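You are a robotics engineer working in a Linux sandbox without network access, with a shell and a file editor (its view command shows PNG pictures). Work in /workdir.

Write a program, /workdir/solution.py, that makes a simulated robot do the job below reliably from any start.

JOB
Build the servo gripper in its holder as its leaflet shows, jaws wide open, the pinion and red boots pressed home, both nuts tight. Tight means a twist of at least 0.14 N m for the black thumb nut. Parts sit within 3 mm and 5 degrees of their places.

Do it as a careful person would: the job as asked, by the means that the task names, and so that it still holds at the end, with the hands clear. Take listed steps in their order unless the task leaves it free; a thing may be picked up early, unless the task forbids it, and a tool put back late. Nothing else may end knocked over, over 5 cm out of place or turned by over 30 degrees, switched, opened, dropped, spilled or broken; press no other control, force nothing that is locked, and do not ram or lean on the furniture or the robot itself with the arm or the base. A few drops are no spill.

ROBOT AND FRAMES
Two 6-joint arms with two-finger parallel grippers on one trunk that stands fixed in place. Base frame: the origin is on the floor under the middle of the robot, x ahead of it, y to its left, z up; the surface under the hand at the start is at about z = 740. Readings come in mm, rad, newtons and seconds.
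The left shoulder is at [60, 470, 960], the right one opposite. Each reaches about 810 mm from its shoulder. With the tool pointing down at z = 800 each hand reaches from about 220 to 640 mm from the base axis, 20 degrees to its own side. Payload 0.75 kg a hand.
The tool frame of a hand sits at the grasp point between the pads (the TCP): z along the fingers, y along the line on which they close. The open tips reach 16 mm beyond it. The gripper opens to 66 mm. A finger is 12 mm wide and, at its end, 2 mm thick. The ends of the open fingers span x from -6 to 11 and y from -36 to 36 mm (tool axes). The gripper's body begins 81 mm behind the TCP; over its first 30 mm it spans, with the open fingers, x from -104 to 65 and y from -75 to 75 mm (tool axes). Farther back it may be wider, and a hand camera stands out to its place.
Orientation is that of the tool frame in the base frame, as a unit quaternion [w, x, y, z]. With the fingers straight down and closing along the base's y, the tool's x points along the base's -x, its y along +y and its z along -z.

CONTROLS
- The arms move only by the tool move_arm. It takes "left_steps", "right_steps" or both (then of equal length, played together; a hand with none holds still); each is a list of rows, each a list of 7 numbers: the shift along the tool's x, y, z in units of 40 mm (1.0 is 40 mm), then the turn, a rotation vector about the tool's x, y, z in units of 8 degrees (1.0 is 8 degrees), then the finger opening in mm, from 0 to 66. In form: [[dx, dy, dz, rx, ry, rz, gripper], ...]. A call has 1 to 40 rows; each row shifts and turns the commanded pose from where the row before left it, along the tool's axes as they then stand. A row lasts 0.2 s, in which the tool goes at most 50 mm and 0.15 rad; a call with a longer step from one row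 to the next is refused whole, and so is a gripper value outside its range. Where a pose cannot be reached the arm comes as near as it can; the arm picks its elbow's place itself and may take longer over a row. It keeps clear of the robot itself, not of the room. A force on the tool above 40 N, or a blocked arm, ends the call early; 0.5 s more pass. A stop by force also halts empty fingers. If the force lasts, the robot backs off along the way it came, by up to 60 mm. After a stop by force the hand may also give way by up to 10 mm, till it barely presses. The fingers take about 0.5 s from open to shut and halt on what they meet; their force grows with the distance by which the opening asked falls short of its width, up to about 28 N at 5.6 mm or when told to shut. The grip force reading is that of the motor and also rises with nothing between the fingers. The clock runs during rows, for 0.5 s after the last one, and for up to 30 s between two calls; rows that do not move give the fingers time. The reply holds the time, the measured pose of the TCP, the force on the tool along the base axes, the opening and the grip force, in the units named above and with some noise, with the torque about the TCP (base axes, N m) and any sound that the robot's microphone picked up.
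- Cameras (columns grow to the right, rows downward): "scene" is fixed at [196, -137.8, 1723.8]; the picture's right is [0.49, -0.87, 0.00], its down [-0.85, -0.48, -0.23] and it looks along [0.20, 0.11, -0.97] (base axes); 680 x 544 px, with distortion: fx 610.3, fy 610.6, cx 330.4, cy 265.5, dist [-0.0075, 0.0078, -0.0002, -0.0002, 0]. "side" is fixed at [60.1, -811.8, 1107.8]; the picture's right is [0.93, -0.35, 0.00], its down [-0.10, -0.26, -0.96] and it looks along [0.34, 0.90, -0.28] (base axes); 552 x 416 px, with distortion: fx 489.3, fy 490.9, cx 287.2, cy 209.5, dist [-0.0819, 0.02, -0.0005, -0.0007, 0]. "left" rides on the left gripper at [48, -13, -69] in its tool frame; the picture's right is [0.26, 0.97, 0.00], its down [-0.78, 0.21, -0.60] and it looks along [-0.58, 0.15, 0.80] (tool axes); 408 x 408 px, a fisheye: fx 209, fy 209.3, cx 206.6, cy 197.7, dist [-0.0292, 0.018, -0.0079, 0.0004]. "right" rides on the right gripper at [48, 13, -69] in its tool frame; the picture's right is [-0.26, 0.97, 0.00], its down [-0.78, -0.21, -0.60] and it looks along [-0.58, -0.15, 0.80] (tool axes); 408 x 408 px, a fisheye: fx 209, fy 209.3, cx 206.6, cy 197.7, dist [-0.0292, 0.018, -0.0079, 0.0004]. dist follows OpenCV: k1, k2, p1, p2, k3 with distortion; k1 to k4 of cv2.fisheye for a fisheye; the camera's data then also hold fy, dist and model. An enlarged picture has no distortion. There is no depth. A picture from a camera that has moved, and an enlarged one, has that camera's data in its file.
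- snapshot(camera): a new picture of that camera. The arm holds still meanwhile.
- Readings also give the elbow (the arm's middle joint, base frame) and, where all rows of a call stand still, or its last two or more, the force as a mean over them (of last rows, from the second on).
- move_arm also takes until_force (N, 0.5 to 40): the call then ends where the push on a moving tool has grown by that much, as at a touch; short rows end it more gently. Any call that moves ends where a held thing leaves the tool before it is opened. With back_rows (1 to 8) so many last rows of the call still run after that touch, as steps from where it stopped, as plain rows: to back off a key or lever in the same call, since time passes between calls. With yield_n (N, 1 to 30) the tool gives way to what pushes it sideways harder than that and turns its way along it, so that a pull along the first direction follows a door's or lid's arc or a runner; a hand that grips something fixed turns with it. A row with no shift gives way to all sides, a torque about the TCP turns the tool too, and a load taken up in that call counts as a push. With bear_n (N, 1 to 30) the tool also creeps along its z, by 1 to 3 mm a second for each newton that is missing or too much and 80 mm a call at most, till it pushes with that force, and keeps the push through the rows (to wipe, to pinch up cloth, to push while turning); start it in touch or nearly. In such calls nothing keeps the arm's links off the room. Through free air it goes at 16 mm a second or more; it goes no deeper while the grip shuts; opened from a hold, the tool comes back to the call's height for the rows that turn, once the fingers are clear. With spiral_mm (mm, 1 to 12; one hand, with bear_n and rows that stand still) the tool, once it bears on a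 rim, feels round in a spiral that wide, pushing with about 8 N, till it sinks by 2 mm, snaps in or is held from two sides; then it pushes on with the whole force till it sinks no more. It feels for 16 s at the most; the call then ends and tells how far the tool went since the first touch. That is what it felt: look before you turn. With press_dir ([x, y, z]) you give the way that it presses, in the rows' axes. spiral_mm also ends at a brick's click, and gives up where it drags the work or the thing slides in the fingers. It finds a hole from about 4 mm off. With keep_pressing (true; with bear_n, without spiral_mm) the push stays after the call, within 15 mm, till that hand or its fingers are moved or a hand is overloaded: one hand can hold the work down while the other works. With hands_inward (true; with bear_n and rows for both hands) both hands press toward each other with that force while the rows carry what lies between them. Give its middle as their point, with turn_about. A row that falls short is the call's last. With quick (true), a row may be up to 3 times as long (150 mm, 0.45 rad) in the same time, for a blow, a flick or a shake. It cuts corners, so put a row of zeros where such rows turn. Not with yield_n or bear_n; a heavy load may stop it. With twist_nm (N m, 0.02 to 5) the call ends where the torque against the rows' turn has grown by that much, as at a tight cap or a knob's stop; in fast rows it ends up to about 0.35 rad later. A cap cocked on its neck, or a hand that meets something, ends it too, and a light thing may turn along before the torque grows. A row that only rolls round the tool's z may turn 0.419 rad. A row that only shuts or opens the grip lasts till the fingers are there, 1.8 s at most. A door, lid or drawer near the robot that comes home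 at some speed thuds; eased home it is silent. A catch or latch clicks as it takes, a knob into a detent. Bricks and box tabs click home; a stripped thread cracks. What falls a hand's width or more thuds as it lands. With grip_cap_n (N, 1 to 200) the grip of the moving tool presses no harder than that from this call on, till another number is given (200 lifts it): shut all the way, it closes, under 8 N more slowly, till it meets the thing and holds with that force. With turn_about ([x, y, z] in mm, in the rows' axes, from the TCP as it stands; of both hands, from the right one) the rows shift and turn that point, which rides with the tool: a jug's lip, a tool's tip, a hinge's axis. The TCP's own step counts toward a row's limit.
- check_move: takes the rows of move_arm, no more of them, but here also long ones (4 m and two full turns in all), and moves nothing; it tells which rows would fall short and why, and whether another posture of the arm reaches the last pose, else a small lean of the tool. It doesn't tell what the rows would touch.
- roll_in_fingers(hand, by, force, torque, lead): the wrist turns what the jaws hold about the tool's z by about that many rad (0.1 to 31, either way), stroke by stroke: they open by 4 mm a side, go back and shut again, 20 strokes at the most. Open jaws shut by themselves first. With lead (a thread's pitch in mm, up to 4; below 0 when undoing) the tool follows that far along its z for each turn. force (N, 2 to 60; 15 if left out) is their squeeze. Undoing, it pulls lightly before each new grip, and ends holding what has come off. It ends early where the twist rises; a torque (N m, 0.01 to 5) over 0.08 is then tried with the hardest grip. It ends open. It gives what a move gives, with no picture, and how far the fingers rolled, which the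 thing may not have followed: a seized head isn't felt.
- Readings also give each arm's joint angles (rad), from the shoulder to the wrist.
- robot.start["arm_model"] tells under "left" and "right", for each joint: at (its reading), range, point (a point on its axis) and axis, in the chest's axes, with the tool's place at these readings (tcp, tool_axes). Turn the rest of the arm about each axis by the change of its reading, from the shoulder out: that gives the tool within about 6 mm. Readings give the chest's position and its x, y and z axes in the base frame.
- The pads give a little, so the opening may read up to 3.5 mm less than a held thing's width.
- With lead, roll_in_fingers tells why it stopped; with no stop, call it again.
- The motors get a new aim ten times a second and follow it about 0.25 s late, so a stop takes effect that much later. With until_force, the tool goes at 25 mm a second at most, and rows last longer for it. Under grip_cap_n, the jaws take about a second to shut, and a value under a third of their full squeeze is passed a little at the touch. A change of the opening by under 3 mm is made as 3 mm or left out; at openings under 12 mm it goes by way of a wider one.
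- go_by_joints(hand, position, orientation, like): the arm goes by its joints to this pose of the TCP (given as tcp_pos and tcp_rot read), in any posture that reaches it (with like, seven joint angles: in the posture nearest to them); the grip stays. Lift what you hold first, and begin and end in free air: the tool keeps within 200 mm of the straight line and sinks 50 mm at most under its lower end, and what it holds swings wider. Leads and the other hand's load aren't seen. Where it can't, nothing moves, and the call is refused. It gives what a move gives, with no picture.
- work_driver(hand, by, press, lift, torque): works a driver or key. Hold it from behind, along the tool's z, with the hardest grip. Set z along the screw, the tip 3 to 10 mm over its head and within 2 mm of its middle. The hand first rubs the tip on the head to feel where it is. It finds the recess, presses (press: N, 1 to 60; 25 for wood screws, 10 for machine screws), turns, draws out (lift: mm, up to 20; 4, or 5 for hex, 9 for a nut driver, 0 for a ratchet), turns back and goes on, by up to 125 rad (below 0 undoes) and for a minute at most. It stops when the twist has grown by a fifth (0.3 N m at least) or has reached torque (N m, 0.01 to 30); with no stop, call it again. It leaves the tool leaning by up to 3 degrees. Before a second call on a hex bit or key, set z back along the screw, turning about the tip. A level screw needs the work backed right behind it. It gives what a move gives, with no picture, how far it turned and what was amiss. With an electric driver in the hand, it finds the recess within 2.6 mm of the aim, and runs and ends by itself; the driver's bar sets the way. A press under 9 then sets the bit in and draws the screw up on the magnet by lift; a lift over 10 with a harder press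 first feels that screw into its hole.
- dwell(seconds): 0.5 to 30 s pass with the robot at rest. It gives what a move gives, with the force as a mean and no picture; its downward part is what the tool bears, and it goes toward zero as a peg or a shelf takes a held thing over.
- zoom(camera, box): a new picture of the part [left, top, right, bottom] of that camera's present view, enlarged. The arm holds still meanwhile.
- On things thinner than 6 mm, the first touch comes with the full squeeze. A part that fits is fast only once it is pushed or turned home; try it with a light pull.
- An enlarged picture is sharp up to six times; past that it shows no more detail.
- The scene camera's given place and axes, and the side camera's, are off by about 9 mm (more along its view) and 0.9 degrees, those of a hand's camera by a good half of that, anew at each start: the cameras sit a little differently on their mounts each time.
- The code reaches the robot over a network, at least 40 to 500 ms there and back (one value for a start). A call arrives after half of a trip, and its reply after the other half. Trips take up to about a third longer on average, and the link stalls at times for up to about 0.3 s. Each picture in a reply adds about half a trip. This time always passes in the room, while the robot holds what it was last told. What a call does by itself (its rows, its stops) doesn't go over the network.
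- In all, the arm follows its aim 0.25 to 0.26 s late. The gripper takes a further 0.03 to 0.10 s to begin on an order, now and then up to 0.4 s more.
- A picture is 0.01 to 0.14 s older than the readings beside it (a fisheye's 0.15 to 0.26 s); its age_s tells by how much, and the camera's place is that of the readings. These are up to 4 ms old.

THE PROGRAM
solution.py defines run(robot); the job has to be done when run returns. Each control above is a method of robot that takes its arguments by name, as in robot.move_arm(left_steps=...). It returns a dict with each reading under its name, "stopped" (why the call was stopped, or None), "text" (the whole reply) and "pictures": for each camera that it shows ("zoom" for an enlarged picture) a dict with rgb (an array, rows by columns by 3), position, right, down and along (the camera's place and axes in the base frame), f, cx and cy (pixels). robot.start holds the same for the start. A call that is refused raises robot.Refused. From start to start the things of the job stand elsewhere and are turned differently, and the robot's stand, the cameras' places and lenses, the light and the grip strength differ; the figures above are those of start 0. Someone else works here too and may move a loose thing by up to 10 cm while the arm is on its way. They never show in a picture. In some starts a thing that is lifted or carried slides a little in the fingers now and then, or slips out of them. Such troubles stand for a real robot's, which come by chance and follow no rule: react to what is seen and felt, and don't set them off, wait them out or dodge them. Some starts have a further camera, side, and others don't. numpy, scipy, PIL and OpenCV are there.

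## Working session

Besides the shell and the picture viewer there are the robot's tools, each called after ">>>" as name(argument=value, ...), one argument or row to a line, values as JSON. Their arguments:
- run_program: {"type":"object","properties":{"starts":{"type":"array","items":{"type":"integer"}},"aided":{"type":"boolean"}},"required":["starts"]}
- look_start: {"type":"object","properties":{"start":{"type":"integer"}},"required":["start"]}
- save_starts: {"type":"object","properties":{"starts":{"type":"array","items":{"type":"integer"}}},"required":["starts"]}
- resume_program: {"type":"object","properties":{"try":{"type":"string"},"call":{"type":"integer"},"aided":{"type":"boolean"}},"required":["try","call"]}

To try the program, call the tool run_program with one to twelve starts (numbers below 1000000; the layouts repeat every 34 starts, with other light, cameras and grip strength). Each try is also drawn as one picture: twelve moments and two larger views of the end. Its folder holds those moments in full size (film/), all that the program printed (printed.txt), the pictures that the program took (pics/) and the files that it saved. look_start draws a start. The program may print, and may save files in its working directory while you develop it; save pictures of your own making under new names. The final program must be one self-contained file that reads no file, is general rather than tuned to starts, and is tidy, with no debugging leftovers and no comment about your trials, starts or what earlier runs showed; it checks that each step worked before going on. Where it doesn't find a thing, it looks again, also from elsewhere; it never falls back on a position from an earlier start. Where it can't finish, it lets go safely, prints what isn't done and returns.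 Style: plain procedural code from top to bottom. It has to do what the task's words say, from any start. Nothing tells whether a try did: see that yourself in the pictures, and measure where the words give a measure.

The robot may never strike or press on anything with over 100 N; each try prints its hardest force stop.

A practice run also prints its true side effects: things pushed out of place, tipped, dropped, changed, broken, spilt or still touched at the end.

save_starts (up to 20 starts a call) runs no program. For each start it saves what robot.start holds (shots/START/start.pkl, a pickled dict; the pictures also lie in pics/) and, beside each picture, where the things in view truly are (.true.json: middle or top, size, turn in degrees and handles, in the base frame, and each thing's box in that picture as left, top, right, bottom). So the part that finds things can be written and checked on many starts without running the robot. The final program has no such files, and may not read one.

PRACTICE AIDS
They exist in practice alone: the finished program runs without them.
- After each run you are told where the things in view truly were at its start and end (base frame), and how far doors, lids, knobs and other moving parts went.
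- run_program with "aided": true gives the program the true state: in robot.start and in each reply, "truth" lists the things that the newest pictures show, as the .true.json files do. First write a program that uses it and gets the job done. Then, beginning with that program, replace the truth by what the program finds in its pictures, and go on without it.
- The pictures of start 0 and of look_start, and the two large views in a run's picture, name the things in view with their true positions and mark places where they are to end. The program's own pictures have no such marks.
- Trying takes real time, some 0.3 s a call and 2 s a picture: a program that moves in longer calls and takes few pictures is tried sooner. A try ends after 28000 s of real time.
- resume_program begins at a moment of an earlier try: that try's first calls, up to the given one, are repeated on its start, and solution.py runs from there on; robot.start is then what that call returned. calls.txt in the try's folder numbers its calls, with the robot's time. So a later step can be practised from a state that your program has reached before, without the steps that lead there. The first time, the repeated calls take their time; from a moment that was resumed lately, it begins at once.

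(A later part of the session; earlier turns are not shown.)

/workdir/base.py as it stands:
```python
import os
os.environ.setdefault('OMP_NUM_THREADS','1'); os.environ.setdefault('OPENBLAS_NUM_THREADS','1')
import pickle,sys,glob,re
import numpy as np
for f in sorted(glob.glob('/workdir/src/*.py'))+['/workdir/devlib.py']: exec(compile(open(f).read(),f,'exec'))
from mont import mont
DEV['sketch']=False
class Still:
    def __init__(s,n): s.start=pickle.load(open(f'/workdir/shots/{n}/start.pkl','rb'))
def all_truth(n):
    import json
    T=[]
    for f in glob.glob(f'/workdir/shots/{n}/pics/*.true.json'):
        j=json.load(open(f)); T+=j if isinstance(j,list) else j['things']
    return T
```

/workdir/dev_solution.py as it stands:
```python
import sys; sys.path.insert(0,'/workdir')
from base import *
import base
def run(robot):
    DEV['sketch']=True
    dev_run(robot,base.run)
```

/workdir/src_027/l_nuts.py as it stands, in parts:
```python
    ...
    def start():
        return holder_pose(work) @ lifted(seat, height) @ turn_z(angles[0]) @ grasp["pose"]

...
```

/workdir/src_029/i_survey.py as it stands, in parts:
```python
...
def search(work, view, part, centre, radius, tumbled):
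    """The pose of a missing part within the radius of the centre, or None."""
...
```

>>> run_program(
  starts=[0,1,2,3,5,8,9,10,12,16,17,19],
  aided=true,
)

```text
start 0: the program ran to its end; ended at 1263 s after 759 calls; force stops 0; side effects: none; picture: runs/031_start0/film.png
truly, at the start (base frame, mm): gripper servo middle [381.0, 93.0, 761.0], turned -78.0 degrees; guide plate middle [519.0, 86.0, 746.0], turned 10.0 degrees; gripper cover middle [408.0, -231.0, 744.0], turned 125.0 degrees; rack jaw middle [321.0, -243.0, 765.0], turned -106.0 degrees; rack jaw middle [290.0, 56.0, 765.0], turned -135.0 degrees; pinion middle [393.0, -153.0, 752.0], turned -139.0 degrees; finger boot middle [578.0, -190.0, 749.0], turned 178.0 degrees; black thumb nut middle [414.0, -97.0, 748.0], turned -86.0 degrees; finger boot middle [503.0, -173.0, 749.0], turned 71.0 degrees; black thumb nut middle [594.0, -50.0, 748.0], turned -105.0 degrees; yellow gear motor middle [405.0, -325.0, 751.0], turned -90.0 degrees; battery middle [328.0, -325.0, 747.0], turned -86.0 degrees; battery middle [286.0, -325.0, 747.0], turned -93.0 degrees; rover wheel middle [406.0, -405.0, 771.0], turned 0.0 degrees; gripper housing middle [485.0, -55.0, 778.0], turned -90.0 degrees; bumper middle [303.0, -435.0, 749.0], turned -96.0 degrees
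truly, at the end (base frame, mm): gripper servo middle [485.0, -64.0, 769.0], turned -90.0 degrees; guide plate middle [485.0, -54.0, 792.0], turned -90.0 degrees; gripper cover middle [485.0, -54.0, 802.0], turned -90.0 degrees; rack jaw middle [491.0, -69.0, 814.0], turned -90.0 degrees; rack jaw middle [479.0, -39.0, 814.0], turned 90.0 degrees; pinion middle [485.0, -54.0, 798.0], turned 35.0 degrees; finger boot middle [485.0, -14.0, 831.0], turned -90.0 degrees; black thumb nut middle [518.0, -55.0, 820.0], turned -107.0 degrees; finger boot middle [485.0, -94.0, 831.0], turned -90.0 degrees; black thumb nut middle [594.0, -50.0, 748.0], turned -105.0 degrees; bumper middle [303.0, -435.0, 749.0], turned -96.0 degrees; spacer sleeve middle [310.0, -520.0, 754.0], turned 90.0 degrees; rover wheel middle [406.0, -405.0, 771.0], turned 0.0 degrees; spacer sleeve middle [316.0, -570.0, 754.0], turned 90.0 degrees; battery middle [286.0, -325.0, 747.0], turned -93.0 degrees; spacer sleeve middle [310.0, -620.0, 754.0], turned 90.0 degrees
0 0 START 0 /workdir/runs/031_start0
The gripper is built.

start 1: the program ran to its end; ended at 1325 s after 855 calls; force stops 0; side effects: none; picture: runs/031_start1/film.png
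truly, at the start (base frame, mm): gripper servo middle [393.0, -128.0, 761.0], turned -44.0 degrees; guide plate middle [536.0, 136.0, 746.0], turned -98.0 degrees; gripper cover middle [528.0, -142.0, 744.0], turned -18.0 degrees; rack jaw middle [572.0, 13.0, 765.0], turned -103.0 degrees; rack jaw middle [288.0, 150.0, 765.0], turned -150.0 degrees; pinion middle [453.0, -147.0, 752.0], turned -161.0 degrees; finger boot middle [596.0, -90.0, 749.0], turned -62.0 degrees; black thumb nut middle [292.0, -197.0, 748.0], turned -3.0 degrees; finger boot middle [274.0, -40.0, 749.0], turned -42.0 degrees; black thumb nut middle [268.0, -138.0, 748.0], turned 146.0 degrees; yellow gear motor middle [405.0, -275.0, 751.0], turned -90.0 degrees; battery middle [328.0, -275.0, 747.0], turned -86.0 degrees; battery middle [286.0, -275.0, 747.0], turned -93.0 degrees; rover wheel middle [406.0, -355.0, 771.0], turned 0.0 degrees; bumper middle [303.0, -385.0, 749.0], turned -96.0 degrees; controller deck middle [546.0, -296.0, 750.0], turned -93.0 degrees
truly, at the end (base frame, mm): gripper servo middle [485.0, -15.0, 769.0], turned -90.0 degrees; guide plate middle [486.0, -5.0, 792.0], turned -89.0 degrees; gripper cover middle [486.0, -5.0, 802.0], turned -89.0 degrees; rack jaw middle [479.0, 10.0, 814.0], turned 91.0 degrees; rack jaw middle [491.0, -20.0, 814.0], turned -89.0 degrees; pinion middle [485.0, -5.0, 798.0], turned -122.0 degrees; finger boot middle [529.0, -258.0, 752.0], turned 9.0 degrees; black thumb nut middle [518.0, -5.0, 820.0], turned -167.0 degrees; finger boot middle [486.0, -45.0, 831.0], turned 91.0 degrees; black thumb nut middle [452.0, -5.0, 820.0], turned -9.0 degrees; spacer sleeve middle [310.0, -470.0, 754.0], turned 90.0 degrees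; spacer sleeve middle [316.0, -520.0, 754.0], turned 90.0 degrees; bumper middle [303.0, -385.0, 749.0], turned -96.0 degrees; spacer sleeve middle [310.0, -570.0, 754.0], turned 90.0 degrees; rover wheel middle [406.0, -355.0, 771.0], turned 0.0 degrees; rover chassis middle [480.0, -520.0, 780.0], turned -90.0 degrees
0 0 START 1 /workdir/runs/031_start1
The gripper is built.

start 2: the program ran to its end; ended at 919 s after 469 calls; force stops 0; side effects: claw jaw on the floor; picture: runs/031_start2/film.png
truly, at the start (base frame, mm): gripper servo middle [377.0, -57.0, 761.0], turned -120.0 degrees; guide plate middle [494.0, 130.0, 746.0], turned -96.0 degrees; gripper cover middle [440.0, -165.0, 744.0], turned -132.0 degrees; rack jaw middle [359.0, 136.0, 765.0], turned 73.0 degrees; rack jaw middle [289.0, 196.0, 765.0], turned -169.0 degrees; pinion middle [356.0, -218.0, 752.0], turned -147.0 degrees; finger boot middle [287.0, 3.0, 749.0], turned 113.0 degrees; black thumb nut middle [521.0, -109.0, 748.0], turned -80.0 degrees; finger boot middle [399.0, 72.0, 749.0], turned -171.0 degrees; black thumb nut middle [312.0, 57.0, 748.0], turned -32.0 degrees; battery middle [328.0, -275.0, 747.0], turned -86.0 degrees; gripper housing middle [485.0, -5.0, 778.0], turned -90.0 degrees; battery middle [286.0, -275.0, 747.0], turned -93.0 degrees; yellow gear motor middle [405.0, -275.0, 751.0], turned -90.0 degrees; rover wheel middle [406.0, -355.0, 771.0], turned 0.0 degrees; bumper middle [303.0, -385.0, 749.0], turned -96.0 degrees
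truly, at the end (base frame, mm): gripper servo middle [485.0, -15.0, 769.0], turned -90.0 degrees; guide plate middle [486.0, -5.0, 792.0], turned -90.0 degrees; gripper cover middle [440.0, -165.0, 744.0], turned -132.0 degrees; rack jaw middle [491.0, -21.0, 814.0], turned -90.0 degrees; rack jaw middle [707.0, 693.0, 6.0], turned -145.0 degrees; pinion middle [485.0, -5.0, 798.0], turned 90.0 degrees; finger boot middle [287.0, 3.0, 749.0], turned 113.0 degrees; black thumb nut middle [521.0, -109.0, 748.0], turned -80.0 degrees; finger boot middle [399.0, 72.0, 749.0], turned -171.0 degrees; black thumb nut middle [312.0, 57.0, 748.0], turned -32.0 degrees; spacer sleeve middle [310.0, -470.0, 754.0], turned 90.0 degrees; spacer sleeve middle [316.0, -520.0, 754.0], turned 90.0 degrees; bumper middle [303.0, -385.0, 749.0], turned -96.0 degrees; spacer sleeve middle [310.0, -570.0, 754.0], turned 90.0 degrees; rover wheel middle [406.0, -355.0, 771.0], turned 0.0 degrees; rover chassis middle [480.0, -520.0, 780.0], turned -90.0 degrees
0 0 START 2 /workdir/runs/031_start2
not built in: rack, cover, nut, nut, boot, boot

start 3: the program ran to its end; ended at 728 s after 517 calls; force stops 0; side effects: none; picture: runs/031_start3/film.png
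truly, at the start (base frame, mm): gripper servo middle [372.0, 76.0, 761.0], turned -143.0 degrees; guide plate middle [597.0, -35.0, 746.0], turned -62.0 degrees; gripper cover middle [371.0, 242.0, 744.0], turned 56.0 degrees; rack jaw middle [595.0, 208.0, 765.0], turned -149.0 degrees; rack jaw middle [428.0, -77.0, 765.0], turned -157.0 degrees; pinion middle [314.0, -39.0, 752.0], turned -87.0 degrees; finger boot middle [421.0, 164.0, 749.0], turned -95.0 degrees; black thumb nut middle [304.0, 151.0, 748.0], turned -122.0 degrees; finger boot middle [513.0, 234.0, 749.0], turned 177.0 degrees; black thumb nut middle [452.0, 77.0, 748.0], turned 27.0 degrees; battery middle [336.0, -175.0, 747.0], turned -93.0 degrees; battery middle [378.0, -175.0, 747.0], turned -86.0 degrees; yellow gear motor middle [455.0, -175.0, 751.0], turned -90.0 degrees; rover wheel middle [456.0, -255.0, 771.0], turned 0.0 degrees; bumper middle [353.0, -285.0, 749.0], turned -96.0 degrees; gripper housing middle [535.0, 95.0, 778.0], turned -90.0 degrees
truly, at the end (base frame, mm): gripper servo middle [535.0, 84.0, 769.0], turned -90.0 degrees; guide plate middle [536.0, 94.0, 792.0], turned -90.0 degrees; gripper cover middle [371.0, 242.0, 744.0], turned 56.0 degrees; rack jaw middle [542.0, 80.0, 814.0], turned -90.0 degrees; rack jaw middle [382.0, 2.0, 746.0], turned -28.0 degrees; pinion middle [535.0, 94.0, 798.0], turned 18.0 degrees; finger boot middle [421.0, 164.0, 749.0], turned -95.0 degrees; black thumb nut middle [304.0, 151.0, 748.0], turned -122.0 degrees; finger boot middle [513.0, 234.0, 749.0], turned 177.0 degrees; black thumb nut middle [452.0, 77.0, 748.0], turned 27.0 degrees; spacer sleeve middle [360.0, -470.0, 754.0], turned 90.0 degrees; spacer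 sleeve middle [366.0, -420.0, 754.0], turned 90.0 degrees; spacer sleeve middle [360.0, -370.0, 754.0], turned 90.0 degrees; bumper middle [353.0, -285.0, 749.0], turned -96.0 degrees; rover chassis middle [530.0, -420.0, 780.0], turned -90.0 degrees; rover wheel middle [456.0, -255.0, 771.0], turned 0.0 degrees
0 0 START 3 /workdir/runs/031_start3
not built in: rack, cover, nut, nut, boot, boot

start 5: the program ran to its end; ended at 657 s after 424 calls; force stops 0; side effects: claw jaw is still touched; picture: runs/031_start5/film.png
truly, at the start (base frame, mm): gripper servo middle [515.0, -15.0, 761.0], turned -161.0 degrees; guide plate middle [530.0, 284.0, 746.0], turned 174.0 degrees; gripper cover middle [424.0, 45.0, 744.0], turned -82.0 degrees; rack jaw middle [378.0, 118.0, 765.0], turned 25.0 degrees; rack jaw middle [295.0, 140.0, 765.0], turned 83.0 degrees; pinion middle [391.0, -44.0, 752.0], turned 114.0 degrees; finger boot middle [335.0, 5.0, 749.0], turned 18.0 degrees; black thumb nut middle [577.0, 54.0, 748.0], turned -40.0 degrees; finger boot middle [513.0, 43.0, 749.0], turned 4.0 degrees; black thumb nut middle [245.0, 263.0, 748.0], turned -110.0 degrees; gripper housing middle [485.0, 145.0, 778.0], turned -90.0 degrees; battery middle [286.0, -125.0, 747.0], turned -93.0 degrees; battery middle [328.0, -125.0, 747.0], turned -86.0 degrees; rover wheel middle [406.0, -205.0, 771.0], turned 0.0 degrees; yellow gear motor middle [405.0, -125.0, 751.0], turned -90.0 degrees; bumper middle [303.0, -235.0, 749.0], turned -96.0 degrees
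truly, at the end (base frame, mm): gripper servo middle [485.0, 135.0, 769.0], turned -90.0 degrees; guide plate middle [486.0, 144.0, 792.0], turned 90.0 degrees; gripper cover middle [424.0, 45.0, 744.0], turned -82.0 degrees; rack jaw middle [100.0, 58.0, 171.0], turned 177.0 degrees; rack jaw middle [492.0, 129.0, 814.0], turned -90.0 degrees; pinion middle [485.0, 145.0, 798.0], turned -67.0 degrees; finger boot middle [335.0, 5.0, 749.0], turned 18.0 degrees; black thumb nut middle [277.0, -38.0, 748.0], turned 176.0 degrees; finger boot middle [513.0, 43.0, 749.0], turned 4.0 degrees; black thumb nut middle [245.0, 263.0, 748.0], turned -110.0 degrees; spacer sleeve middle [310.0, -420.0, 754.0], turned 90.0 degrees; spacer sleeve middle [316.0, -370.0, 754.0], turned 90.0 degrees; spacer sleeve middle [310.0, -320.0, 754.0], turned 90.0 degrees; rover chassis middle [480.0, -370.0, 780.0], turned -90.0 degrees; bumper middle [303.0, -235.0, 749.0], turned -96.0 degrees; rover wheel middle [406.0, -205.0, 771.0], turned 0.0 degrees
0 0 START 5 /workdir/runs/031_start5
not built in: rack, cover, nut, nut, boot, boot

start 8: the program ran to its end; ended at 569 s after 254 calls; force stops 0; side effects: claw servo on the floor; picture: runs/031_start8/film.png
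truly, at the start (base frame, mm): gripper servo middle [370.0, 6.0, 761.0], turned 152.0 degrees; guide plate middle [502.0, 174.0, 746.0], turned -177.0 degrees; gripper cover middle [566.0, -118.0, 744.0], turned -99.0 degrees; rack jaw middle [389.0, 195.0, 765.0], turned -139.0 degrees; rack jaw middle [357.0, 111.0, 765.0], turned 41.0 degrees; pinion middle [559.0, -35.0, 752.0], turned -14.0 degrees; finger boot middle [289.0, 6.0, 749.0], turned -174.0 degrees; black thumb nut middle [384.0, -76.0, 748.0], turned 70.0 degrees; finger boot middle [370.0, -148.0, 749.0], turned -160.0 degrees; black thumb nut middle [305.0, -55.0, 748.0], turned -122.0 degrees; battery middle [328.0, -225.0, 747.0], turned -86.0 degrees; battery middle [286.0, -225.0, 747.0], turned -93.0 degrees; gripper housing middle [485.0, 45.0, 778.0], turned -90.0 degrees; yellow gear motor middle [405.0, -225.0, 751.0], turned -90.0 degrees; rover wheel middle [406.0, -305.0, 771.0], turned 0.0 degrees; bumper middle [303.0, -335.0, 749.0], turned -96.0 degrees
truly, at the end (base frame, mm): gripper servo middle [367.0, 62.0, 10.0], turned 92.0 degrees; guide plate middle [502.0, 174.0, 746.0], turned -177.0 degrees; gripper cover middle [566.0, -118.0, 744.0], turned -99.0 degrees; rack jaw middle [389.0, 195.0, 765.0], turned -139.0 degrees; rack jaw middle [357.0, 111.0, 765.0], turned 41.0 degrees; pinion middle [559.0, -35.0, 752.0], turned -14.0 degrees; finger boot middle [289.0, 6.0, 749.0], turned -174.0 degrees; black thumb nut middle [384.0, -76.0, 748.0], turned 70.0 degrees; finger boot middle [370.0, -148.0, 749.0], turned -160.0 degrees; black thumb nut middle [305.0, -55.0, 748.0], turned -122.0 degrees; spacer sleeve middle [316.0, -470.0, 754.0], turned 90.0 degrees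; spacer sleeve middle [310.0, -420.0, 754.0], turned 90.0 degrees; spacer sleeve middle [310.0, -520.0, 754.0], turned 90.0 degrees; bumper middle [303.0, -335.0, 749.0], turned -96.0 degrees; rover chassis middle [480.0, -470.0, 780.0], turned -90.0 degrees; rover wheel middle [406.0, -305.0, 771.0], turned 0.0 degrees
0 0 START 8 /workdir/runs/031_start8
not built in: servo, plate, pinion, rack, rack, cover, nut, nut, boot, boot

start 9: the program ran to its end; ended at 2825 s after 1429 calls; force stops 0; side effects: claw pinion on the floor; claw nut on the floor; picture: runs/031_start9/film.png
truly, at the start (base frame, mm): gripper servo middle [579.0, -124.0, 761.0], turned -145.0 degrees; guide plate middle [544.0, 72.0, 746.0], turned 151.0 degrees; gripper cover middle [495.0, -210.0, 744.0], turned -172.0 degrees; rack jaw middle [375.0, -97.0, 765.0], turned -10.0 degrees; rack jaw middle [386.0, -223.0, 765.0], turned -54.0 degrees; pinion middle [279.0, 22.0, 752.0], turned 161.0 degrees; finger boot middle [350.0, -40.0, 749.0], turned -122.0 degrees; black thumb nut middle [302.0, -113.0, 748.0], turned 18.0 degrees; finger boot middle [337.0, 51.0, 749.0], turned 146.0 degrees; black thumb nut middle [255.0, -61.0, 748.0], turned 167.0 degrees; rover wheel middle [406.0, -405.0, 771.0], turned 0.0 degrees; yellow gear motor middle [405.0, -325.0, 751.0], turned -90.0 degrees; controller deck middle [546.0, -346.0, 750.0], turned -93.0 degrees; battery middle [328.0, -325.0, 747.0], turned -86.0 degrees; rover chassis middle [480.0, -570.0, 780.0], turned -90.0 degrees; bumper middle [303.0, -435.0, 749.0], turned -96.0 degrees
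truly, at the end (base frame, mm): gripper servo middle [486.0, -65.0, 769.0], turned -90.0 degrees; guide plate middle [485.0, -55.0, 792.0], turned 90.0 degrees; gripper cover middle [485.0, -55.0, 802.0], turned 90.0 degrees; rack jaw middle [491.0, -70.0, 814.0], turned -90.0 degrees; rack jaw middle [479.0, -40.0, 814.0], turned 90.0 degrees; pinion middle [709.0, 219.0, 10.0], turned -101.0 degrees; finger boot middle [142.0, 135.0, 57.0], turned -67.0 degrees; black thumb nut middle [518.0, -55.0, 820.0], turned 32.0 degrees; finger boot middle [485.0, -96.0, 831.0], turned 90.0 degrees; black thumb nut middle [-2032.0, -1459.0, 11.0], turned 111.0 degrees; bumper middle [303.0, -435.0, 749.0], turned -96.0 degrees; spacer sleeve middle [310.0, -520.0, 754.0], turned 90.0 degrees; rover wheel middle [406.0, -405.0, 771.0], turned 0.0 degrees; spacer sleeve middle [316.0, -570.0, 754.0], turned 90.0 degrees; spacer sleeve middle [310.0, -620.0, 754.0], turned 90.0 degrees; battery middle [286.0, -325.0, 747.0], turned -93.0 degrees
0 0 START 9 /workdir/runs/031_start9
The gripper is built.

start 10: the program ran to its end; ended at 1195 s after 755 calls; force stops 0; side effects: none; picture: runs/031_start10/film.png
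truly, at the start (base frame, mm): gripper servo middle [537.0, -135.0, 761.0], turned 142.0 degrees; guide plate middle [469.0, 179.0, 746.0], turned -165.0 degrees; gripper cover middle [595.0, 35.0, 744.0], turned -166.0 degrees; rack jaw middle [346.0, 99.0, 765.0], turned 89.0 degrees; rack jaw middle [309.0, -38.0, 765.0], turned 118.0 degrees; pinion middle [283.0, 96.0, 752.0], turned 136.0 degrees; finger boot middle [304.0, 192.0, 749.0], turned 72.0 degrees; black thumb nut middle [575.0, 193.0, 748.0], turned 1.0 degrees; finger boot middle [509.0, -50.0, 749.0], turned 96.0 degrees; black thumb nut middle [597.0, -42.0, 748.0], turned -75.0 degrees; battery middle [328.0, -225.0, 747.0], turned -86.0 degrees; gripper housing middle [485.0, 45.0, 778.0], turned -90.0 degrees; battery middle [286.0, -225.0, 747.0], turned -93.0 degrees; yellow gear motor middle [405.0, -225.0, 751.0], turned -90.0 degrees; rover wheel middle [406.0, -305.0, 771.0], turned 0.0 degrees; bumper middle [303.0, -335.0, 749.0], turned -96.0 degrees
truly, at the end (base frame, mm): gripper servo middle [485.0, 35.0, 769.0], turned -90.0 degrees; guide plate middle [486.0, 45.0, 792.0], turned 90.0 degrees; gripper cover middle [486.0, 45.0, 802.0], turned -90.0 degrees; rack jaw middle [480.0, 60.0, 814.0], turned 89.0 degrees; rack jaw middle [492.0, 31.0, 814.0], turned -90.0 degrees; pinion middle [485.0, 45.0, 798.0], turned -61.0 degrees; finger boot middle [486.0, 6.0, 831.0], turned 90.0 degrees; black thumb nut middle [518.0, 45.0, 820.0], turned -139.0 degrees; finger boot middle [486.0, 85.0, 831.0], turned -91.0 degrees; black thumb nut middle [452.0, 45.0, 820.0], turned -129.0 degrees; spacer sleeve middle [316.0, -470.0, 754.0], turned 90.0 degrees; spacer sleeve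 middle [310.0, -520.0, 754.0], turned 90.0 degrees; spacer sleeve middle [310.0, -420.0, 754.0], turned 90.0 degrees; bumper middle [303.0, -335.0, 749.0], turned -96.0 degrees; rover chassis middle [480.0, -470.0, 780.0], turned -90.0 degrees; rover wheel middle [406.0, -305.0, 771.0], turned 0.0 degrees
0 0 START 10 /workdir/runs/031_start10
The gripper is built.

start 12: the program ran to its end; ended at 931 s after 561 calls; force stops 0; side effects: none; picture: runs/031_start12/film.png
truly, at the start (base frame, mm): gripper servo middle [301.0, -257.0, 761.0], turned 148.0 degrees; guide plate middle [557.0, 80.0, 746.0], turned 78.0 degrees; gripper cover middle [529.0, -166.0, 744.0], turned -78.0 degrees; rack jaw middle [331.0, -4.0, 765.0], turned -85.0 degrees; rack jaw middle [452.0, 85.0, 765.0], turned 73.0 degrees; pinion middle [506.0, -251.0, 752.0], turned 106.0 degrees; finger boot middle [571.0, -255.0, 749.0], turned -108.0 degrees; black thumb nut middle [569.0, -37.0, 748.0], turned -123.0 degrees; finger boot middle [375.0, -113.0, 749.0], turned 109.0 degrees; black thumb nut middle [397.0, -43.0, 748.0], turned -88.0 degrees; rover wheel middle [406.0, -405.0, 771.0], turned 0.0 degrees; yellow gear motor middle [405.0, -325.0, 751.0], turned -90.0 degrees; battery middle [328.0, -325.0, 747.0], turned -86.0 degrees; battery middle [286.0, -325.0, 747.0], turned -93.0 degrees; bumper middle [303.0, -435.0, 749.0], turned -96.0 degrees; controller deck middle [546.0, -346.0, 750.0], turned -93.0 degrees
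truly, at the end (base frame, mm): gripper servo middle [485.0, -65.0, 769.0], turned -90.0 degrees; guide plate middle [485.0, -56.0, 792.0], turned 90.0 degrees; gripper cover middle [529.0, -167.0, 744.0], turned -78.0 degrees; rack jaw middle [369.0, -28.0, 749.0], turned -85.0 degrees; rack jaw middle [491.0, -71.0, 814.0], turned -91.0 degrees; pinion middle [485.0, -55.0, 798.0], turned -1.0 degrees; finger boot middle [571.0, -255.0, 749.0], turned -108.0 degrees; black thumb nut middle [379.0, 3.0, 750.0], turned 13.0 degrees; finger boot middle [375.0, -113.0, 749.0], turned 109.0 degrees; black thumb nut middle [363.0, -30.0, 748.0], turned -59.0 degrees; bumper middle [303.0, -435.0, 749.0], turned -96.0 degrees; spacer sleeve middle [310.0, -520.0, 754.0], turned 90.0 degrees; rover wheel middle [406.0, -405.0, 771.0], turned 0.0 degrees; spacer sleeve middle [316.0, -570.0, 754.0], turned 90.0 degrees; spacer sleeve middle [310.0, -620.0, 754.0], turned 90.0 degrees; battery middle [286.0, -325.0, 747.0], turned -93.0 degrees
0 0 START 12 /workdir/runs/031_start12
not built in: rack, cover, nut, nut, boot, boot

start 16: the program ran to its end; ended at 2243 s after 1327 calls; force stops 0; side effects: none; picture: runs/031_start16/film.png
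truly, at the start (base frame, mm): gripper servo middle [423.0, -5.0, 761.0], turned 169.0 degrees; guide plate middle [350.0, -173.0, 746.0], turned 14.0 degrees; gripper cover middle [543.0, -205.0, 744.0], turned 175.0 degrees; rack jaw middle [333.0, 43.0, 765.0], turned -29.0 degrees; rack jaw middle [461.0, -191.0, 765.0], turned 167.0 degrees; pinion middle [647.0, -167.0, 752.0], turned -160.0 degrees; finger boot middle [609.0, -259.0, 749.0], turned -62.0 degrees; black thumb nut middle [465.0, 53.0, 748.0], turned 105.0 degrees; finger boot middle [390.0, -86.0, 749.0], turned 79.0 degrees; black thumb nut middle [559.0, 98.0, 748.0], turned -64.0 degrees; rover wheel middle [456.0, -405.0, 771.0], turned 0.0 degrees; yellow gear motor middle [455.0, -325.0, 751.0], turned -90.0 degrees; battery middle [378.0, -325.0, 747.0], turned -86.0 degrees; controller deck middle [596.0, -346.0, 750.0], turned -93.0 degrees; bumper middle [353.0, -435.0, 749.0], turned -96.0 degrees; battery middle [336.0, -325.0, 747.0], turned -93.0 degrees
truly, at the end (base frame, mm): gripper servo middle [536.0, -65.0, 769.0], turned -90.0 degrees; guide plate middle [536.0, -54.0, 792.0], turned 90.0 degrees; gripper cover middle [535.0, -54.0, 802.0], turned 90.0 degrees; rack jaw middle [530.0, -39.0, 814.0], turned 90.0 degrees; rack jaw middle [542.0, -69.0, 814.0], turned -89.0 degrees; pinion middle [319.0, -87.0, 752.0], turned 30.0 degrees; finger boot middle [536.0, -14.0, 831.0], turned -90.0 degrees; black thumb nut middle [502.0, -55.0, 820.0], turned 44.0 degrees; finger boot middle [536.0, -94.0, 831.0], turned -89.0 degrees; black thumb nut middle [569.0, -38.0, 814.0], turned -116.0 degrees; bumper middle [353.0, -435.0, 749.0], turned -96.0 degrees; spacer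 sleeve middle [360.0, -520.0, 754.0], turned 90.0 degrees; spacer sleeve middle [366.0, -570.0, 754.0], turned 90.0 degrees; rover wheel middle [456.0, -405.0, 771.0], turned 0.0 degrees; battery middle [336.0, -325.0, 747.0], turned -93.0 degrees; spacer sleeve middle [360.0, -620.0, 754.0], turned 90.0 degrees
0 0 START 16 /workdir/runs/031_start16
The gripper is built.

start 17: the program ran to its end; ended at 1696 s after 1043 calls; force stops 0; side effects: none; picture: runs/031_start17/film.png
truly, at the start (base frame, mm): gripper servo middle [504.0, -93.0, 761.0], turned -35.0 degrees; guide plate middle [279.0, 49.0, 746.0], turned 179.0 degrees; gripper cover middle [419.0, 200.0, 744.0], turned 73.0 degrees; rack jaw middle [577.0, 39.0, 765.0], turned 83.0 degrees; rack jaw middle [385.0, 110.0, 765.0], turned -69.0 degrees; pinion middle [346.0, -39.0, 752.0], turned -55.0 degrees; finger boot middle [496.0, 147.0, 749.0], turned -116.0 degrees; black thumb nut middle [603.0, -91.0, 748.0], turned -37.0 degrees; finger boot middle [429.0, -136.0, 749.0], turned 83.0 degrees; black thumb nut middle [437.0, -72.0, 748.0], turned -37.0 degrees; gripper housing middle [485.0, 45.0, 778.0], turned -90.0 degrees; battery middle [286.0, -225.0, 747.0], turned -93.0 degrees; battery middle [328.0, -225.0, 747.0], turned -86.0 degrees; yellow gear motor middle [405.0, -225.0, 751.0], turned -90.0 degrees; rover wheel middle [406.0, -305.0, 771.0], turned 0.0 degrees; bumper middle [303.0, -335.0, 749.0], turned -96.0 degrees
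truly, at the end (base frame, mm): gripper servo middle [485.0, 35.0, 769.0], turned -90.0 degrees; guide plate middle [485.0, 45.0, 792.0], turned 90.0 degrees; gripper cover middle [485.0, 45.0, 802.0], turned 90.0 degrees; rack jaw middle [479.0, 60.0, 814.0], turned 90.0 degrees; rack jaw middle [491.0, 30.0, 814.0], turned -91.0 degrees; pinion middle [485.0, 45.0, 798.0], turned 133.0 degrees; finger boot middle [486.0, 85.0, 831.0], turned -90.0 degrees; black thumb nut middle [518.0, 45.0, 820.0], turned -40.0 degrees; finger boot middle [484.0, 5.0, 831.0], turned -91.0 degrees; black thumb nut middle [452.0, 45.0, 820.0], turned 135.0 degrees; spacer sleeve middle [316.0, -470.0, 754.0], turned 90.0 degrees; spacer sleeve middle [310.0, -420.0, 754.0], turned 90.0 degrees; spacer sleeve middle [310.0, -520.0, 754.0], turned 90.0 degrees; bumper middle [303.0, -335.0, 749.0], turned -96.0 degrees; rover chassis middle [480.0, -470.0, 780.0], turned -90.0 degrees; rover wheel middle [406.0, -305.0, 771.0], turned 0.0 degrees
0 0 START 17 /workdir/runs/031_start17
The gripper is built.

start 19: the program ran to its end; ended at 1813 s after 1423 calls; force stops 0; side effects: none; picture: runs/031_start19/film.png
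truly, at the start (base frame, mm): gripper servo middle [426.0, -51.0, 761.0], turned -155.0 degrees; guide plate middle [653.0, 136.0, 746.0], turned -76.0 degrees; gripper cover middle [514.0, -184.0, 744.0], turned -46.0 degrees; rack jaw middle [492.0, 122.0, 765.0], turned -114.0 degrees; rack jaw middle [433.0, 118.0, 765.0], turned -98.0 degrees; pinion middle [681.0, -106.0, 752.0], turned -152.0 degrees; finger boot middle [570.0, -105.0, 749.0], turned -153.0 degrees; black thumb nut middle [390.0, 11.0, 748.0], turned -119.0 degrees; finger boot middle [388.0, -183.0, 749.0], turned 49.0 degrees; black thumb nut middle [378.0, 163.0, 748.0], turned 36.0 degrees; battery middle [386.0, -275.0, 747.0], turned -93.0 degrees; battery middle [428.0, -275.0, 747.0], turned -86.0 degrees; yellow gear motor middle [505.0, -275.0, 751.0], turned -90.0 degrees; bumper middle [403.0, -385.0, 749.0], turned -96.0 degrees; rover wheel middle [506.0, -355.0, 771.0], turned 0.0 degrees; gripper housing middle [585.0, -5.0, 778.0], turned -90.0 degrees
truly, at the end (base frame, mm): gripper servo middle [585.0, -14.0, 769.0], turned -90.0 degrees; guide plate middle [585.0, -4.0, 792.0], turned -90.0 degrees; gripper cover middle [584.0, -4.0, 802.0], turned -90.0 degrees; rack jaw middle [591.0, -19.0, 814.0], turned -90.0 degrees; rack jaw middle [579.0, 11.0, 814.0], turned 90.0 degrees; pinion middle [585.0, -4.0, 798.0], turned -123.0 degrees; finger boot middle [585.0, 36.0, 831.0], turned 91.0 degrees; black thumb nut middle [618.0, -5.0, 814.0], turned 152.0 degrees; finger boot middle [586.0, -44.0, 831.0], turned -90.0 degrees; black thumb nut middle [552.0, -5.0, 814.0], turned 93.0 degrees; spacer sleeve middle [410.0, -470.0, 754.0], turned 90.0 degrees;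 spacer sleeve middle [416.0, -520.0, 754.0], turned 90.0 degrees; bumper middle [403.0, -385.0, 749.0], turned -96.0 degrees; spacer sleeve middle [410.0, -570.0, 754.0], turned 90.0 degrees; rover wheel middle [506.0, -355.0, 771.0], turned 0.0 degrees; battery middle [386.0, -275.0, 747.0], turned -93.0 degrees
0 0 START 19 /workdir/runs/031_start19
The gripper is built.
```

```bash
cd /workdir && cp dev_solution.py solution.py; cat > t60.py <<'E'
import re,glob,sys,pickle
N={'holder':'gripper housing','plate':'guide plate','cover':'gripper cover','servo':'gripper servo','rack':'rack jaw','pinion':'pinion','nut':'black thumb nut','boot':'finger boot'}
for f in sorted(glob.glob('runs/%s_start*/log.txt'%sys.argv[1]),key=lambda s:int(re.search(r'start(\d+)',s)[1])):
    if len(sys.argv)>2 and re.search(r'start(\d+)',f)[1] not in sys.argv[2:]: continue
    out=[]; active=False
    for l in open(f):
        w=l.split()
        if len(w)<3: continue
        if w[2]=='DROP': out.append('\n  %s DROP %s %s @%s:'%(w[0],w[3],w[5],' '.join(x.split('.')[0] for x in w[6:9]))); active=True
        elif w[2] in('SLIPPED','PICK','BUILD','GAVE'):
            k=w[3] if w[2]=='SLIPPED' else w[4]
            T=re.findall(r'\(\[(.*?)\], (-?[\d.]+), (\d+)',l)
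            out.append('%s %s %s %s'%(w[0],w[2],k,['%s t%s'%(t[0].replace('.0',''),t[2]) for t in T if w[2] in('SLIPPED','GAVE') and (int(t[2])>3 or len(T)==1)] or ''))
        elif w[2]=='STEP' and active: out.append('%s OK'%w[0]); active=False
    print(f[9:-8],' '.join(out).replace("'",""))
E
python3 t60.py 031
```

```text
start0 
  169 DROP pinion 0.01 @[394 -152 863: 171 SLIPPED pinion [386, -103, 750 t115] 183 PICK pinion  265 OK 271 PICK rack  467 PICK nut  484 PICK nut  502 PICK nut  518 PICK nut  534 PICK nut  551 PICK nut  567 PICK nut  584 PICK nut  585 GAVE nut 
start1 
  75 DROP servo 0.81 @[471 -29 876: 77 SLIPPED servo [474, -30, 794 t0] 124 OK 
  140 DROP plate 0.81 @[494 52 852: 142 SLIPPED plate [483, 100, 748 t2] 163 SLIPPED plate [479, 125, 746 t0] 221 OK 
  237 DROP pinion 0.36 @[466 -93 861: 239 SLIPPED pinion [461, -109, 752 t0] 298 OK 
  372 DROP rack 0.47 @[435 50 903: 374 SLIPPED rack  449 OK 
  463 DROP cover 0.64 @[414 -94 875: 465 SLIPPED cover [426, -98, 744 t0] 520 OK 
  535 DROP nut 0.28 @[338 -88 877: 537 SLIPPED nut [450, -187, 748 t180] 584 OK 
  678 DROP boot 0.39 @[318 -20 881: 680 SLIPPED boot [596, -90, 749 t90, 318, -17, 749 t90] 758 OK 
  778 DROP boot 0.34 @[472 -65 893: 780 SLIPPED boot [529, -258, 752 t90] 853 GAVE boot [529, -258, 752 t90] 853 OK
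start2 
  76 DROP servo 0.25 @[392 -36 874: 78 SLIPPED servo [401, -41, 761 t0] 128 OK 
  191 DROP pinion 0.51 @[426 -109 858: 193 SLIPPED pinion [466, -141, 750 t115] 271 OK 
  348 DROP rack 0.05 @[273 180 903: 350 SLIPPED rack [707, 693, 6 t90] 468 GAVE rack [707, 693, 6 t90]
start3 
  72 DROP servo 0.20 @[402 76 876: 74 SLIPPED servo [405, 72, 761 t0] 140 OK 
  234 DROP pinion 0.08 @[333 -31 866: 236 SLIPPED pinion [298, -147, 750 t115] 411 OK 
  426 DROP rack 0.41 @[544 149 876: 428 SLIPPED rack [529, 110, 802 t96] 
  452 DROP rack 0.62 @[480 4 874: 454 SLIPPED rack [529, 110, 802 t96, 382, 2, 746 t90] 500 OK 503 PICK rack  505 PICK rack  507 PICK rack  509 PICK rack  511 PICK rack  513 PICK rack  515 PICK rack  517 PICK rack  517 GAVE rack [382, 2, 746 t90]
start5 
  200 DROP pinion 0.05 @[396 -34 867: 202 SLIPPED pinion [393, -5, 750 t115] 279 OK 
  296 DROP rack 0.35 @[428 112 868: 298 SLIPPED rack [100, 58, 171 t90] 
  328 DROP rack 0.04 @[311 155 867: 330 SLIPPED rack [100, 58, 171 t90] 380 OK 413 PICK rack  416 PICK rack  418 PICK rack  420 PICK rack  422 PICK rack  424 PICK rack  424 GAVE rack [100, 58, 171 t90]
start8 
  74 DROP servo 0.84 @[462 30 878: 76 SLIPPED servo [409, -133, 750 t90] 149 SLIPPED servo [321, 284, 143 t165] 225 PICK servo  253 GAVE servo [367, 62, 10 t90]
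start9 
  203 DROP pinion 0.66 @[419 -18 864: 205 SLIPPED pinion [689, 219, 15 t113] 326 GAVE pinion [709, 219, 10 t115] 326 OK 
  604 DROP nut 0.37 @[334 -39 879: 606 SLIPPED nut [-457, -1047, 11 t90] 648 PICK nut  723 PICK nut  749 PICK nut  860 PICK nut  861 GAVE nut [-2032, -1459, 11 t90] 861 OK 
  920 DROP boot 0.06 @[357 -39 879: 922 SLIPPED boot [142, 135, 57 t90, 337, 51, 749 t90] 
  974 DROP boot 0.71 @[403 -77 896: 976 SLIPPED boot [142, 135, 57 t90, 422, -68, 751 t90] 1138 OK 1427 GAVE boot [142, 135, 57 t90]
start10 
  143 DROP plate 0.70 @[468 102 867: 145 SLIPPED plate [451, 134, 755 t13] 203 OK 
  223 DROP pinion 0.44 @[354 59 860: 225 SLIPPED pinion [367, 68, 754 t38] 282 OK 
  298 DROP rack 0.59 @[409 48 868: 300 SLIPPED rack  368 OK 
  617 DROP boot 0.49 @[489 -25 888: 619 SLIPPED boot [304, 192, 749 t90, 456, -112, 749 t90] 689 OK
start12 64 PICK nut  
  83 DROP nut 0.80 @[338 26 857: 85 SLIPPED nut [379, 3, 750 t53] 
  107 DROP servo 0.15 @[332 -222 874: 109 SLIPPED servo [342, -187, 750 t90] 189 OK 
  257 DROP pinion 0.57 @[502 -143 862: 259 SLIPPED pinion [482, -144, 752 t90] 341 OK 
  357 DROP rack 0.76 @[446 -82 869: 359 SLIPPED rack [369, -28, 749 t106] 448 OK 468 PICK rack  515 PICK rack  532 PICK rack  560 GAVE rack [369, -28, 749 t106]
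start16 
  74 DROP servo 0.37 @[383 -13 878: 76 SLIPPED servo [369, 8, 750 t90] 186 OK 
  203 DROP plate 0.30 @[428 -137 856: 205 SLIPPED plate [381, -135, 756 t14] 274 OK 
  291 DROP pinion 0.02 @[641 -164 863: 293 SLIPPED pinion [645, -155, 750 t115] 305 PICK pinion  316 PICK pinion  473 GAVE pinion [319, -87, 752 t90] 473 OK 
  583 DROP cover 0.68 @[427 -181 879: 585 SLIPPED cover [425, -175, 744 t0] 639 OK 
  655 DROP nut 0.59 @[521 -19 883: 657 SLIPPED nut [386, -42, 751 t90] 
  681 DROP nut 0.59 @[559 8 880: 683 SLIPPED nut [386, -42, 751 t90, 556, 54, 748 t180] 705 BUILD nut  802 BUILD nut  823 BUILD nut  884 BUILD nut  917 BUILD nut  931 GAVE nut [334, 2, 751 t90, 567, -47, 818 t148] 931 OK 1110 BUILD boot  1148 PICK boot  1181 BUILD boot 
start17 
  116 DROP plate 0.47 @[389 50 853: 118 SLIPPED plate [371, 46, 746 t0] 169 OK 
  188 DROP pinion 0.18 @[373 -24 866: 190 SLIPPED pinion [374, -51, 750 t115] 265 OK 
  280 DROP rack 0.36 @[416 67 865: 282 SLIPPED rack  358 OK 362 PICK rack  
  492 DROP nut 0.22 @[445 -40 883: 494 SLIPPED nut [463, -31, 748 t180] 541 OK 566 BUILD nut  629 BUILD nut  760 BUILD nut  770 PICK nut  792 SLIPPED nut [257, 45, 751 t90] 
  889 DROP boot 0.85 @[489 39 896: 891 SLIPPED boot [471, -74, 749 t90, 429, -136, 749 t90] 963 OK
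start19 247 PICK rack 
```

```bash
cd /workdir; ls; wc -l src/*.py; cp -r src src_031; python3 t60.py 031 0 | head -60
```

```text
__pycache__
base.py
build.py
dev0.py
dev_solution.py
devlib.py
drv_full.py
ed.py
exp_nut.py
fake.py
final.py
fm.py
kin0.py
lay.py
lay2.py
lg.sh
lib0.py
meas.py
mont.py
pic.py
pics
plot.py
pm.py
rec.py
rect.py
replay.py
runs
shots
show.py
solution.py
src
src_026
src_027
src_028
src_029
start0
stat1.py
stress.py
t1.py
t10.py
t11.py
t12.py
t13.py
t14.py
t15.py
t16.py
t17.py
t18.py
t19.py
t2.py
t20.py
t21.py
t22.py
t23.py
t24.py
t25.py
t26.py
t27.py
t28.py
t29.py
t3.py
t30.py
t31.py
t32.py
t33.py
t4.py
t40.py
t41.py
t42.py
t43.py
t44.py
t45.py
t46.py
t47.py
t48.py
t49.py
t5.py
t50.py
t51.py
t52.py
t53.py
t54.py
t55.py
t56.py
t57.py
t58.py
t59.py
t6.py
t60.py
t7.py
t8.py
t9.py
v
   102 src/a_geometry.py
   101 src/b_shapes.py
   127 src/c_models.py
   191 src/d_vision.py
    65 src/e_arm.py
   228 src/f_calibration.py
   293 src/g_motion.py
   292 src/h_planning.py
   405 src/i_survey.py
   205 src/j_handling.py
   308 src/k_steps.py
   150 src/l_nuts.py
   132 src/m_run.py
  2599 total
start0 
  169 DROP pinion 0.01 @[394 -152 863: 171 SLIPPED pinion [386, -103, 750 t115] 183 PICK pinion  265 OK 271 PICK rack  467 PICK nut  484 PICK nut  502 PICK nut  518 PICK nut  534 PICK nut  551 PICK nut  567 PICK nut  584 PICK nut  585 GAVE nut 
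```

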